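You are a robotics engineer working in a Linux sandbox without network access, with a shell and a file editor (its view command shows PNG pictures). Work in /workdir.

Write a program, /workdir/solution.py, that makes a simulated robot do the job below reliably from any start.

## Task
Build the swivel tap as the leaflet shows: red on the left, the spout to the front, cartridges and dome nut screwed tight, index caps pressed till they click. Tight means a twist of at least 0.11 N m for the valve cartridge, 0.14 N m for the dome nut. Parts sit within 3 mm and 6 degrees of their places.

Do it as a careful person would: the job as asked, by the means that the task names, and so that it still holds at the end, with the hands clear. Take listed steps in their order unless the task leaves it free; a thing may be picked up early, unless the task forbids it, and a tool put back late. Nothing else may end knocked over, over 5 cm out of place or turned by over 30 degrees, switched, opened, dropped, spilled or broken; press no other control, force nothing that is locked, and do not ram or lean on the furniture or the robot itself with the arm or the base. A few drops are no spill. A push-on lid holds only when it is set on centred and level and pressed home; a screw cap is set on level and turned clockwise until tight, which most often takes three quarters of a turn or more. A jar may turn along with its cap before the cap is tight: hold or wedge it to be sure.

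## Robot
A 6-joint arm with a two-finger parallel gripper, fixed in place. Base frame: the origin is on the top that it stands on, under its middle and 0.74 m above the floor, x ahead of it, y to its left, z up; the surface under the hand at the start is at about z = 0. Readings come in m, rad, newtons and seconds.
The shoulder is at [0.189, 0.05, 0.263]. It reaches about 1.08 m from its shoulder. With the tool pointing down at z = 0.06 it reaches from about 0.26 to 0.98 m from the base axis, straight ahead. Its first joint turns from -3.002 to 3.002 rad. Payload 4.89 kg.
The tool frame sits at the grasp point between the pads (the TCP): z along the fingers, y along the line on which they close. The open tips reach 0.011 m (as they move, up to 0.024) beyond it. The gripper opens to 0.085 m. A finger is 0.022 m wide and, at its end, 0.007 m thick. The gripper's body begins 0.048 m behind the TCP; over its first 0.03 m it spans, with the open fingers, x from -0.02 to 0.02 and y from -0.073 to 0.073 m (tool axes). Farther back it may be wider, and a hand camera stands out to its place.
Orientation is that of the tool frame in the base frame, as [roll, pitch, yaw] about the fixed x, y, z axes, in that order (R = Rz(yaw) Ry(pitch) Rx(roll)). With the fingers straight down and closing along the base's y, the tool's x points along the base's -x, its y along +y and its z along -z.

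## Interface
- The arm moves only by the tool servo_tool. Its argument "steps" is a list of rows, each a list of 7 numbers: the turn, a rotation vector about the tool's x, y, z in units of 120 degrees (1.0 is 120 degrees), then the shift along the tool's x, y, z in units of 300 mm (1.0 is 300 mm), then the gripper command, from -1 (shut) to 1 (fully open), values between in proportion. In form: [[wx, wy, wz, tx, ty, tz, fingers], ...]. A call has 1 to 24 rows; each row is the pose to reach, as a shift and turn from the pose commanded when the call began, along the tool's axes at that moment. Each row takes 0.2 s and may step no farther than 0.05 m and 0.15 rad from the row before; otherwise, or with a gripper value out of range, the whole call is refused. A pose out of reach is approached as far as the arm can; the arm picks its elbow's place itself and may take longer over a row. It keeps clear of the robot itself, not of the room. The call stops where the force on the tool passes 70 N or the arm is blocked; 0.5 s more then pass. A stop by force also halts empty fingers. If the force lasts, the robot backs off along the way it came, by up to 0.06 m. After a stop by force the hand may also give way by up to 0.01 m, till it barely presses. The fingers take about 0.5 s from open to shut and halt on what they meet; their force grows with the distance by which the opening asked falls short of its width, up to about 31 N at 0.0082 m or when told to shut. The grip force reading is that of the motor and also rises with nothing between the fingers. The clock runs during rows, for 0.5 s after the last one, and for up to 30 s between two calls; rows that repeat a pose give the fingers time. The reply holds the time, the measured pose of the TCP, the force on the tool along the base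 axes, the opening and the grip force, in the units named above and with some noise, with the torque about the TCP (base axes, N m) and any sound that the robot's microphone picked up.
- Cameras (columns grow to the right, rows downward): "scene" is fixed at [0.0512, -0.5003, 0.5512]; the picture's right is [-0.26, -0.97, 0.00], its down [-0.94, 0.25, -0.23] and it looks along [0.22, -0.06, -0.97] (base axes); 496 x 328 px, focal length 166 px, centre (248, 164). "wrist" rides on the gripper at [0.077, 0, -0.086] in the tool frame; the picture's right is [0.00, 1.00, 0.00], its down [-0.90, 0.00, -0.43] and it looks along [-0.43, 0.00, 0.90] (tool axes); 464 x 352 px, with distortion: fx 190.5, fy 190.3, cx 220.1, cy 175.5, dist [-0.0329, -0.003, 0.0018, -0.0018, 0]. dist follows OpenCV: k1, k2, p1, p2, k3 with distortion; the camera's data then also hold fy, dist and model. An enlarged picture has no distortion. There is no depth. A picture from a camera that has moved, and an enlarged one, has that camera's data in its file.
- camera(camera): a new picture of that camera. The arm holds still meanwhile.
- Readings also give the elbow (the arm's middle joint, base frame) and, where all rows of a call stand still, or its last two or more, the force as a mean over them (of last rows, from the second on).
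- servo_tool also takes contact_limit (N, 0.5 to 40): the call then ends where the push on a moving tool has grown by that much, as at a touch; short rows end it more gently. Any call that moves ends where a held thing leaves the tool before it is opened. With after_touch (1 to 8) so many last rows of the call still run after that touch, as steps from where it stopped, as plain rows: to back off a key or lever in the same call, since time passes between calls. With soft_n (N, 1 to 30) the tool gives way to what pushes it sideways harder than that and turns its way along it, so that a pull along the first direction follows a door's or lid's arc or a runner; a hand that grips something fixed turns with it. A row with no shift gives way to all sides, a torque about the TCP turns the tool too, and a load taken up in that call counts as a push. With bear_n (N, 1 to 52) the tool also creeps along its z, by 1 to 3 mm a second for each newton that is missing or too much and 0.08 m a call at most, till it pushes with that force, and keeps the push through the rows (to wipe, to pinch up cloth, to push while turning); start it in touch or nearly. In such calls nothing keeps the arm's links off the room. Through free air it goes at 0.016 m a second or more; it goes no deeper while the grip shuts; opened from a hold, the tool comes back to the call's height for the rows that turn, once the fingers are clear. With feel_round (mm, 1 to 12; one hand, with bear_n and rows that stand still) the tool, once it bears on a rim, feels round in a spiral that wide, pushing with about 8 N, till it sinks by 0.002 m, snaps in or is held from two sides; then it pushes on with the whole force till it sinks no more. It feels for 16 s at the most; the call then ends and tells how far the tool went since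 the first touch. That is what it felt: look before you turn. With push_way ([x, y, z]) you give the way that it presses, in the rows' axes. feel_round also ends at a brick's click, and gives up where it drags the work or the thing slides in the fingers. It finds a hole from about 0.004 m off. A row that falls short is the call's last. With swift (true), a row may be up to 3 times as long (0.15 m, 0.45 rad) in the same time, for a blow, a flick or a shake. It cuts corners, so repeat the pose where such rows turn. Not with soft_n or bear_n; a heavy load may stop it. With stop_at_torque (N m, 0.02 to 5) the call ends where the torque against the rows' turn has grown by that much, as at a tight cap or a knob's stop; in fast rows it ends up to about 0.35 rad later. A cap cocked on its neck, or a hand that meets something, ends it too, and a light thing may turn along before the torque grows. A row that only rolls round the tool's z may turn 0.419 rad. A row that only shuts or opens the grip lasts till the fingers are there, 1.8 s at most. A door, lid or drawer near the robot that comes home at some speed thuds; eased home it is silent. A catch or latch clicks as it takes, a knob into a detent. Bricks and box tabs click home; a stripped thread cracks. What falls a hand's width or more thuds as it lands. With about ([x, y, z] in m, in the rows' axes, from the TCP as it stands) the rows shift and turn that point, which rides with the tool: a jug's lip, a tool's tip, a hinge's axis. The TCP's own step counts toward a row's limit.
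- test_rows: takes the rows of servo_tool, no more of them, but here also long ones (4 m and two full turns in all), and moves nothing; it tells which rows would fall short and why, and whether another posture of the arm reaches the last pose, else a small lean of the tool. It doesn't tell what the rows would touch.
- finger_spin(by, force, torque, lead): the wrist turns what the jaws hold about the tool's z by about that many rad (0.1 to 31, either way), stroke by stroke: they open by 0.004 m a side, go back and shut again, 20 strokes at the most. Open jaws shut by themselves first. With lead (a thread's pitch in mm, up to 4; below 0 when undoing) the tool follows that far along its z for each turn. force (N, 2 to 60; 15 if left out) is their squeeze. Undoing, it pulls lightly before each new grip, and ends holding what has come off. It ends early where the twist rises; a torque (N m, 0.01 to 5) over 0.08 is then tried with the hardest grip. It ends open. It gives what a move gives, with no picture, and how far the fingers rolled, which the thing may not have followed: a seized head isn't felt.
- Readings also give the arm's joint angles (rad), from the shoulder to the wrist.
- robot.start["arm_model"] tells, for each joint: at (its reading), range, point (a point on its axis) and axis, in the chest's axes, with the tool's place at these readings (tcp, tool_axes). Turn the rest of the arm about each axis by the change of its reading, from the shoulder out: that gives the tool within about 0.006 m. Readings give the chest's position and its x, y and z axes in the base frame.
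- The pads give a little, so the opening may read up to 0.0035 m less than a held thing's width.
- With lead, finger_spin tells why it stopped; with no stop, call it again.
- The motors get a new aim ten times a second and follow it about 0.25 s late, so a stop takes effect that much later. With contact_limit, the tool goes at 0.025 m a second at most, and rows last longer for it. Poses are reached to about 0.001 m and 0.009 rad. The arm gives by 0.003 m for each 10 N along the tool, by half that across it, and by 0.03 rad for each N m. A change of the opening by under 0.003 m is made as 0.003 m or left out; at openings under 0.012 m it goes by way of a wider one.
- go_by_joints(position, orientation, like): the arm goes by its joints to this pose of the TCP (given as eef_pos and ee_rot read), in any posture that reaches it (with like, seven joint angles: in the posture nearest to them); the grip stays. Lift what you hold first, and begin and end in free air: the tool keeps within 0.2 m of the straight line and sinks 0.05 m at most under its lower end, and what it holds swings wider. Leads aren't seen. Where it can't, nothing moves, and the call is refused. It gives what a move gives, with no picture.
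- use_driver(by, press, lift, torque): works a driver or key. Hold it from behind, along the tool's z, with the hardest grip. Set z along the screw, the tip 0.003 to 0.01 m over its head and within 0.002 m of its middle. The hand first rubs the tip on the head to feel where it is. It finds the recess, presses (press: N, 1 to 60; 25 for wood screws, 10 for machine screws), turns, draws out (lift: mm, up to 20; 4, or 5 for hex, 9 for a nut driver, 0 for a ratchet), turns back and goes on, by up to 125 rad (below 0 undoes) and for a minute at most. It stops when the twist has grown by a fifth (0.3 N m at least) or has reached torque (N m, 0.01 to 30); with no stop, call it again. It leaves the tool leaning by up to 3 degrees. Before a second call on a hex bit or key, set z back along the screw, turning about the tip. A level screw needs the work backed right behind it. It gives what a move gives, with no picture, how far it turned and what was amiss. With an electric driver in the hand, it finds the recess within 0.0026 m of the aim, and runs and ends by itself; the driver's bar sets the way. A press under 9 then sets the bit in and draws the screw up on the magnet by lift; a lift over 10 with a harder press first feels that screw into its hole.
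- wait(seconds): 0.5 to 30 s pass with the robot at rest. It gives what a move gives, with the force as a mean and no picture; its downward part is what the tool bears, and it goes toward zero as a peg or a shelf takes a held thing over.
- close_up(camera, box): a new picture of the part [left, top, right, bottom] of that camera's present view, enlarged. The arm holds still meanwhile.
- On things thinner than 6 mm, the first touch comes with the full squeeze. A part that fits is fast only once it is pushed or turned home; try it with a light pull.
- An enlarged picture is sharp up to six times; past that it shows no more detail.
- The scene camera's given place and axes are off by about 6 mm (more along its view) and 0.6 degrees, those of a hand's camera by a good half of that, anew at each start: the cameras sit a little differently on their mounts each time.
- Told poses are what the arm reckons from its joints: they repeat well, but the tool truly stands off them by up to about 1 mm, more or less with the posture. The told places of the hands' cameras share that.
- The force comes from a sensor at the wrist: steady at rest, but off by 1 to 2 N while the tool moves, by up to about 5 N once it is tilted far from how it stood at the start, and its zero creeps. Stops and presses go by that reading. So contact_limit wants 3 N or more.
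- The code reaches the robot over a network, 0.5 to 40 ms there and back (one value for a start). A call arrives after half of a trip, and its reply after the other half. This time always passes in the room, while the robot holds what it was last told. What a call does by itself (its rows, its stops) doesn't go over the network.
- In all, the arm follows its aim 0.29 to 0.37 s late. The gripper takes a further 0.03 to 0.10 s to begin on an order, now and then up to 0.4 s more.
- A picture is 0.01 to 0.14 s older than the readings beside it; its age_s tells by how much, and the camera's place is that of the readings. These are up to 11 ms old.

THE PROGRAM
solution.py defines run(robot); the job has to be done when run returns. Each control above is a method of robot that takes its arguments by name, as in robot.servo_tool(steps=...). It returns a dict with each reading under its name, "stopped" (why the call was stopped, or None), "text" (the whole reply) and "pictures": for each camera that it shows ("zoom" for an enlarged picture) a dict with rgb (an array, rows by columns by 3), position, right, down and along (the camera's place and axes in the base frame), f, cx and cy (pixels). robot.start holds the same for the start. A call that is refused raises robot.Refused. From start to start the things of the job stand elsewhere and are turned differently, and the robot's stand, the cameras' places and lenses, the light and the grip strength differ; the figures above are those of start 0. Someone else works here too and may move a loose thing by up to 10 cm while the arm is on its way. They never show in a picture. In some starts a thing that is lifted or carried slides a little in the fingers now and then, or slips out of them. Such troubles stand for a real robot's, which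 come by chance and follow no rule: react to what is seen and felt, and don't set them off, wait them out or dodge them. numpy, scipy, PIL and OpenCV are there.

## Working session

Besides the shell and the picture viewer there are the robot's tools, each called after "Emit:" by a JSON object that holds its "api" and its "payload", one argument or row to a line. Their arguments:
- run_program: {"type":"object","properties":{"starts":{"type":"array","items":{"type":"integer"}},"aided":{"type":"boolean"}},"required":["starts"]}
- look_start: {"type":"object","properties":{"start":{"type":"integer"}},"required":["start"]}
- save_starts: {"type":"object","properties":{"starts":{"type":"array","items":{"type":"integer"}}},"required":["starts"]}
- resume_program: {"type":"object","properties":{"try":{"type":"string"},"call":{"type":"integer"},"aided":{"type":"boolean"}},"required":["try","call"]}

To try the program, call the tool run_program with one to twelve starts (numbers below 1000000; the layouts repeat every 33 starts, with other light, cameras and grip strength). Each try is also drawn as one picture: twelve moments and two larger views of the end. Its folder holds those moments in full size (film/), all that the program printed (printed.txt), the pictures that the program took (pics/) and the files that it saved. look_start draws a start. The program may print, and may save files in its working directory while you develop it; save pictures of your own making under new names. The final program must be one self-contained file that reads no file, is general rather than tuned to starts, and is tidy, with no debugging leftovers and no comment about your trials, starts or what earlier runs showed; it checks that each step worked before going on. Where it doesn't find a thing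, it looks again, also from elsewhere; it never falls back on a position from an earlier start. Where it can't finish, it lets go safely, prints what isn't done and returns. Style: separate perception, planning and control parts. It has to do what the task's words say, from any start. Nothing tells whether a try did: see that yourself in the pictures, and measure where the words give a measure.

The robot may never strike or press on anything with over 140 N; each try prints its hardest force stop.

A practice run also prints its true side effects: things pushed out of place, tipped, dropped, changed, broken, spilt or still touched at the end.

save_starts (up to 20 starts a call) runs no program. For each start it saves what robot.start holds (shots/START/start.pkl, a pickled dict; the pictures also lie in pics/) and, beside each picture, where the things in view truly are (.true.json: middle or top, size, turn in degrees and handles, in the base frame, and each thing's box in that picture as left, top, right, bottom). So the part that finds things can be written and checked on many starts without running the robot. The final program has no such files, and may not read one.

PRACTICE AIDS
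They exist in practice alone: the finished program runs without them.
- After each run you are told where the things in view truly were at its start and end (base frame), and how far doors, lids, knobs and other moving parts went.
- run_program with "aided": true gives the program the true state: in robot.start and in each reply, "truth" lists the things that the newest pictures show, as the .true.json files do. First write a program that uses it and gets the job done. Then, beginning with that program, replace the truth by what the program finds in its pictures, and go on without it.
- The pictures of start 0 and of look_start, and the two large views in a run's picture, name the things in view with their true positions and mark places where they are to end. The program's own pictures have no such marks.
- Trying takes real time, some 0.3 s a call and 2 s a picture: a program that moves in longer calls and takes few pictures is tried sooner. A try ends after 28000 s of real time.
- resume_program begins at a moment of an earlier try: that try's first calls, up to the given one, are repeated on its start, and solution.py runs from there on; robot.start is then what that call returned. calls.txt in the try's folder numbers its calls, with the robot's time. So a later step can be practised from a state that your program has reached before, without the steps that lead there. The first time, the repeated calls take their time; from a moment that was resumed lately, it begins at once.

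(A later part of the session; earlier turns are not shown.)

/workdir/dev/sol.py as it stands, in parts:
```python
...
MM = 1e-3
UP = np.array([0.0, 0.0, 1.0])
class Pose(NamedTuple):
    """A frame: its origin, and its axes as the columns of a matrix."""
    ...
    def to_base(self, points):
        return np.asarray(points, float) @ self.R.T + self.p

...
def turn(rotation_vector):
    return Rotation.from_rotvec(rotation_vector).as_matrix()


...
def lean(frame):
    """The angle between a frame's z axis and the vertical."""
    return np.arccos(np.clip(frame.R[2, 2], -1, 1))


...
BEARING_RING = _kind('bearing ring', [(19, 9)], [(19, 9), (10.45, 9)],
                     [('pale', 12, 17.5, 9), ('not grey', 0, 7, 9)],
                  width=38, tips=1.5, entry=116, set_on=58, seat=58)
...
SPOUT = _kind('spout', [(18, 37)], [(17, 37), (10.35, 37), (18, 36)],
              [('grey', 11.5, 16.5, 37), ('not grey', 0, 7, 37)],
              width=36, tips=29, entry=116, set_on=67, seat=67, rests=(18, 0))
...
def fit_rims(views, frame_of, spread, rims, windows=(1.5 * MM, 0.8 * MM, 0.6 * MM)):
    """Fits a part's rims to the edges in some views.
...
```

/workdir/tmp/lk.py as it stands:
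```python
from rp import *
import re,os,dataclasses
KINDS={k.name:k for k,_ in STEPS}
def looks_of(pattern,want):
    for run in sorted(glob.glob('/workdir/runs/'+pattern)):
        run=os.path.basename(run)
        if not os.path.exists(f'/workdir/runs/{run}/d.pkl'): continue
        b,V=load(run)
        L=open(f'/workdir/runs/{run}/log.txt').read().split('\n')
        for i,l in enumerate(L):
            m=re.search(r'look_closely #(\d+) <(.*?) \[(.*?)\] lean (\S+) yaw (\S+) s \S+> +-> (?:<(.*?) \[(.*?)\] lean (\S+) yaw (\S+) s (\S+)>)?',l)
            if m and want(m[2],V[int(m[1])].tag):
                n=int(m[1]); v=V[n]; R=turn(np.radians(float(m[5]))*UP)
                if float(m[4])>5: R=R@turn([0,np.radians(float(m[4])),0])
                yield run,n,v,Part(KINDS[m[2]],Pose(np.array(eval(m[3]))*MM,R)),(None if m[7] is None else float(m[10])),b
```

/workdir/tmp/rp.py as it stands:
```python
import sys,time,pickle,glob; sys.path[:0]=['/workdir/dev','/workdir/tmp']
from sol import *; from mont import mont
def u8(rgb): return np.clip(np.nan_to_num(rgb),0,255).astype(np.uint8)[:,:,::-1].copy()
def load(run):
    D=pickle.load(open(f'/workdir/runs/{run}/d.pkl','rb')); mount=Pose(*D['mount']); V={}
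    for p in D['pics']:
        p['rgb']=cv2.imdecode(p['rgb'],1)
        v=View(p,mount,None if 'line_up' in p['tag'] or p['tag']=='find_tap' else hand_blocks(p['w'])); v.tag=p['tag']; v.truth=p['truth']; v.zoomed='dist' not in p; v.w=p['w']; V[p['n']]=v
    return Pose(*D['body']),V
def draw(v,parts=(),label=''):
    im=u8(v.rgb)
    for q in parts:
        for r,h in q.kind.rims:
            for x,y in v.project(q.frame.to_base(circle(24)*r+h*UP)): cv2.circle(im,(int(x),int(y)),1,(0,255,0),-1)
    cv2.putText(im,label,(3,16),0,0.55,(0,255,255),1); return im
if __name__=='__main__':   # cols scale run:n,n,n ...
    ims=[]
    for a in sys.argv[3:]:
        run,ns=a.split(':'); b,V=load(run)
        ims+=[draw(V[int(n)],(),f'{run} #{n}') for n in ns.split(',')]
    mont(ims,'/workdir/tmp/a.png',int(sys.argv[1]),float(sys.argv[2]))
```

View /workdir/tmp/a.png

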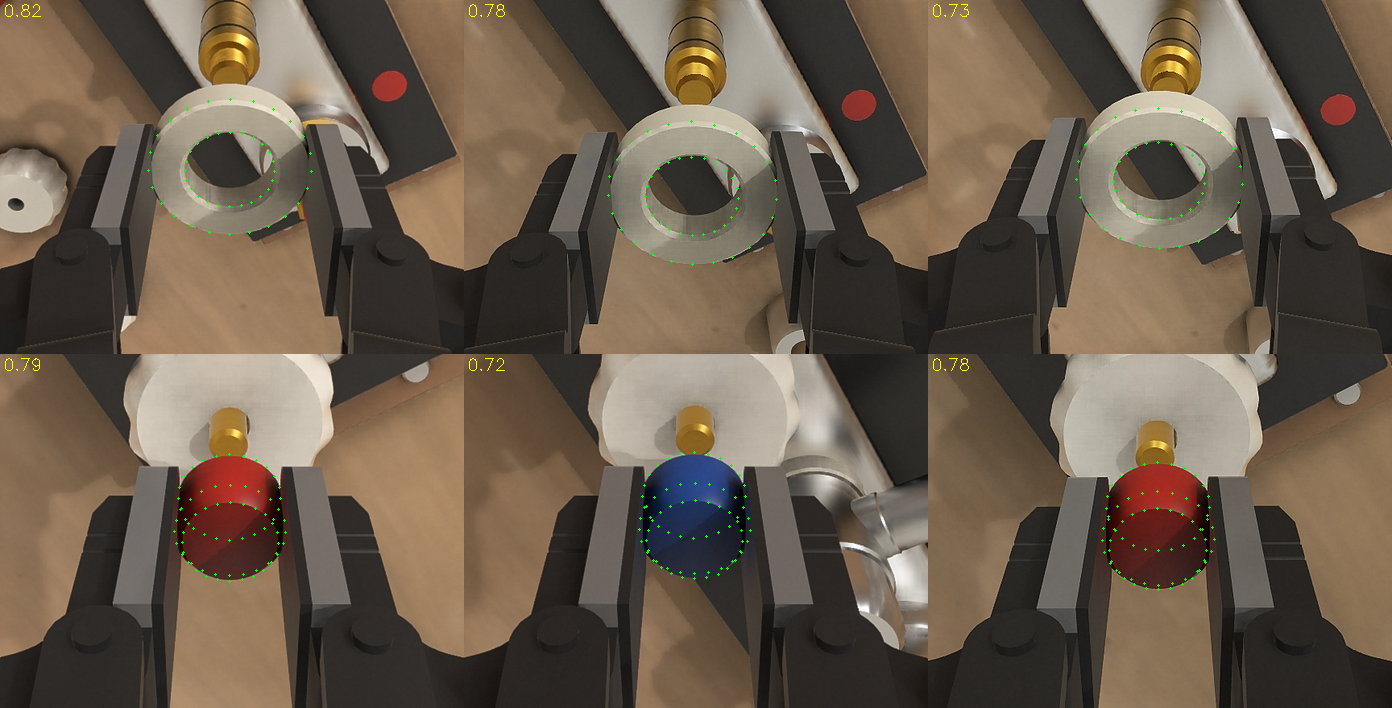

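```bash
cd /workdir/tmp; cat > t27.py <<'E'
from lk import *
def locate_held(view, part, rims):
    tool=view.tool; pivot=part.frame.to_base(rims[0][1]*UP)
    def pinched(start):
        def frame_of(x):
            R = turn(x[3]*tool.R[:,1])
            return Pose(pivot + tool.R@(x[:3]+start) + R@(part.frame.p-pivot), R@part.frame.R)
        return frame_of
    best=None
    for k,start in enumerate([(0,0,0),(0,0,3),(0,0,6),(0,0,10),(3,0,0),(-3,0,0),(3,0,5),(-3,0,5)]):
        f,s=fit_rims([view],pinched(np.array(start)*MM),(2*MM,0.5*MM,2*MM,0.03),rims,(2*MM,1.2*MM,0.8*MM,0.6*MM))
        if best is None or s>best[1]+0.03: best=(f,s,k)
    return best
res={}
for run,n,v,e,s,b in looks_of('01[89]_*',lambda name,tag:'line_up' in tag):
    if run=='019_start3' and n>69: continue
    k=e.kind
    rr=((9*MM,36.5*MM),(3*MM,70*MM)) if 'cartr' in k.name else k.rims
    if k is BEARING_RING: rr=((19*MM,9*MM),(11*MM,9*MM))
    t=time.time(); f,s1,i=locate_held(v,e,rr); t=time.time()-t
    c=np.array([0.0615,0,0.0305] if k is SPOUT else [0,0,k.height/2])
    u=min(v.truth,key=lambda u:np.linalg.norm(u['centre']-e.frame.to_base(c)))
    d=(f.to_base(c)-u['centre'])@v.tool.R/MM; d0=(e.frame.to_base(c)-u['centre'])@v.tool.R/MM
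    res.setdefault(k.name.split()[-1] if 'ring' not in k.name else k.name,[]).append([*d,np.degrees(lean(f)),s1,*d0,t])
    if np.abs(d).max()>2 or i or np.abs(d0).max()>2: print(run,n,k.name,np.round(d,1),np.round(d0,1),round(np.degrees(lean(f)),1),u['tilt'],round(s1,2),i)
np.set_printoptions(suppress=True,linewidth=200)
for k,o in res.items():
    o=np.array(o); print(k,len(o),'med',np.round(np.median(o,0),2),'sd',np.round(o.std(0),2)[:8],'min',o[:,4].min().round(2),'maxlean',o[:,3].max().round(1))
E
python3 t27.py
```

```text
018_start5 206 bearing ring [-4.2  0.8  5.1] [-0.6  0.4 -0.3] 1.8 0 0.7 1
018_start5 428 blue cap [-1.3  0.5  1.2] [-2.6  0.6  2.4] 3.1 4 0.83 0
019_start0 231 bearing ring [-3.7  0.5  4.6] [-0.1  0.1 -0.3] 2.1 0 0.69 1
019_start11 188 bearing ring [-3.3  0.3  4.3] [-0.8  0.   0.7] 1.7 0 0.72 0
019_start11 254 spout [ 2.2  0.1 -1.1] [ 2.4  0.1 -1.3] 0.1 1 0.92 0
019_start2 226 bearing ring [-3.   0.6  4.7] [ 0.6  0.6 -0.6] 2.4 0 0.67 1
019_start4 182 bearing ring [-4.3  0.1  4.8] [-0.4  0.3  5.3] 2.5 0 0.72 5
019_start4 184 bearing ring [-3.7  0.3  5.3] [-2.5  0.1  4.2] 1.1 4 0.71 0
019_start4 262 spout [ 1.9  0.8 -0.2] [ 2.1  0.4 -0.1] 0.2 1 0.92 0
019_start4 405 dome nut [ 0.2 -0.   0.5] [ 1.   0.3 -3.9] 0.9 1 0.97 0
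019_start6 70 red cartridge [ 0.7 -0.1  0.2] [ 1.3 -0.1 -2.1] 0.6 0 0.96 0
019_start6 75 red cartridge [ 0.3 -0.8 -0.3] [ 3.7 -1.  -2.7] 0.4 0 0.95 0
019_start6 258 shroud [ 0.2 -0.4 -0.6] [ 0.1  0.2 -8.7] 0.4 0 0.97 1
019_start9 170 bearing ring [-1.9 -0.4  2.8] [-0.5 -0.1 -0.7] 1.1 0 0.74 0
cartridge 24 med [ 0.17  0.    0.03  0.47  0.94  0.42  0.09 -0.15  0.21] sd [0.46 0.6  0.33 0.21 0.02 0.94 0.49 0.78] min 0.9 maxlean 0.9
base ring 19 med [-0.21 -0.01 -0.28  0.19  0.97 -0.52 -0.09 -0.2   0.15] sd [0.4  0.56 0.34 0.17 0.02 0.63 0.36 0.56] min 0.93 maxlean 0.6
bearing ring 10 med [-3.15  0.19  4.41  1.41  0.71 -0.46  0.07 -0.3   0.19] sd [1.17 0.34 1.44 0.75 0.02 0.83 0.27 2.05] min 0.67 maxlean 2.5
shroud 15 med [-0.18 -0.35 -0.09  0.21  0.97 -0.36 -0.09 -0.2   0.17] sd [0.46 0.63 0.38 0.11 0.01 0.57 0.43 2.22] min 0.96 maxlean 0.4
spout 8 med [ 1.1   0.23 -0.17  0.16  0.92  0.89  0.21 -0.6   0.23] sd [0.64 0.7  0.57 0.19 0.01 0.85 0.58 0.41] min 0.9 maxlean 0.6
handle 15 med [-0.17  0.01 -0.18  0.13  0.96 -0.08  0.13 -0.1   0.15] sd [0.37 0.45 0.26 0.13 0.01 0.66 0.28 0.56] min 0.93 maxlean 0.5
nut 6 med [-0.03 -0.21  0.74  0.46  0.98  0.34  0.   -0.    0.12] sd [0.45 0.3  0.25 0.28 0.02 0.71 0.25 1.52] min 0.95 maxlean 0.9
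cap 16 med [-0.84 -0.02  1.26  0.51  0.82 -0.41  0.19 -0.05  0.18] sd [0.33 0.56 0.4  0.65 0.01 0.77 0.46 0.74] min 0.8 maxlean 3.1
```

```bash
cd /workdir/tmp; sed -n '1,/return best/p' t27.py > lh.py; cat > t28.py <<'E'
from lh import *
np.set_printoptions(suppress=True,linewidth=200)
def test(name,variants):
  S=list(looks_of('01[89]_*',lambda k,tag:'line_up' in tag and name in k))
  for rims in variants:
    rr=tuple((a*MM,c*MM) for a,c in rims); o=[]
    for run,n,v,e,s,b in S:
        k=e.kind; f,s1,i=locate_held(v,e,rr)
        c=np.array([0,0,k.height/2]); u=min(v.truth,key=lambda u:np.linalg.norm(u['centre']-e.frame.to_base(c)))
        o.append([*(f.to_base(c)-u['centre'])@v.tool.R/MM,np.degrees(lean(f))-u['tilt'],s1])
    o=np.array(o); print(rims,'med',np.round(np.median(o,0),2),'sd',np.round(o.std(0),2),'min',o[:,4].min().round(2))
test('bearing',[[(19,9),(10.45,9)],[(18.5,9),(10.45,9)],[(18,9),(10.45,9)],[(18,9),(11.45,9)],[(18,9),(10.45,8)],[(18,9),(10.45,8),(19,1)],[(18.5,9),(10.45,8.5),(19,0.5)],[(18,9),(11.45,9),(19,1)],[(19,8),(10.45,8)],[(19,8),(10.45,8),(18.9,1)]])
test('cap',[[(8,13),(9.4,10),(9.3,0)],[(8,13),(9.5,0)],[(7.5,13),(9.5,0)],[(7.75,13),(9.3,0)],[(7.5,13),(9.3,10),(9.3,0)],[(8,13),(9.1,0)]])
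E
python3 t28.py
```

```text
[(19, 9), (10.45, 9)] med [-0.82  0.04  1.07  0.6   0.8 ] sd [1.25 0.48 1.19 1.37 0.04] min 0.72
[(18.5, 9), (10.45, 9)] med [-0.75  0.17  0.92  1.87  0.78] sd [0.71 0.47 0.59 1.58 0.04] min 0.71
[(18, 9), (10.45, 9)] med [ 0.1   0.2  -0.38  1.71  0.73] sd [0.94 0.41 1.06 1.73 0.03] min 0.66
[(18, 9), (11.45, 9)] med [-0.04  0.17 -0.92  0.1   0.86] sd [0.52 0.48 0.46 0.97 0.05] min 0.76
[(18, 9), (10.45, 8)] med [-0.06  0.2  -0.96  0.3   0.93] sd [0.63 0.47 0.59 1.16 0.06] min 0.75
[(18, 9), (10.45, 8), (19, 1)] med [-0.23  0.21 -0.73  0.46  0.92] sd [0.46 0.48 0.37 1.2  0.04] min 0.8
[(18.5, 9), (10.45, 8.5), (19, 0.5)] med [-1.05  0.17  0.46  0.85  0.87] sd [0.56 0.45 0.45 1.08 0.04] min 0.77
[(18, 9), (11.45, 9), (19, 1)] med [-0.23  0.22 -0.7   0.27  0.86] sd [0.85 0.48 1.33 0.98 0.09] min 0.58
[(19, 8), (10.45, 8)] med [-0.86  0.03  0.13  0.69  0.81] sd [0.71 0.48 0.8  1.41 0.03] min 0.73
[(19, 8), (10.45, 8), (18.9, 1)] med [-0.54  0.03 -0.3   0.42  0.81] sd [0.88 0.48 1.04 1.22 0.03] min 0.71
[(8, 13), (9.4, 10), (9.3, 0)] med [-0.84 -0.02  1.26  0.46  0.82] sd [0.33 0.56 0.4  0.43 0.01] min 0.8
[(8, 13), (9.5, 0)] med [-1.32 -0.02  1.82  1.2   0.93] sd [0.35 0.57 0.42 0.72 0.01] min 0.91
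[(7.5, 13), (9.5, 0)] med [ 0.36  0.01 -0.88  4.49  0.83] sd [0.37 0.54 0.45 1.84 0.02] min 0.8
[(7.75, 13), (9.3, 0)] med [ 0.15  0.   -0.35  2.15  0.91] sd [0.35 0.56 0.45 1.15 0.01] min 0.9
[(7.5, 13), (9.3, 10), (9.3, 0)] med [ 1.09 -0.01 -1.64  3.71  0.78] sd [0.36 0.54 0.44 1.88 0.01] min 0.76
[(8, 13), (9.1, 0)] med [-0.14 -0.02  0.49  0.23  0.94] sd [0.32 0.56 0.4  0.27 0.01] min 0.92
```

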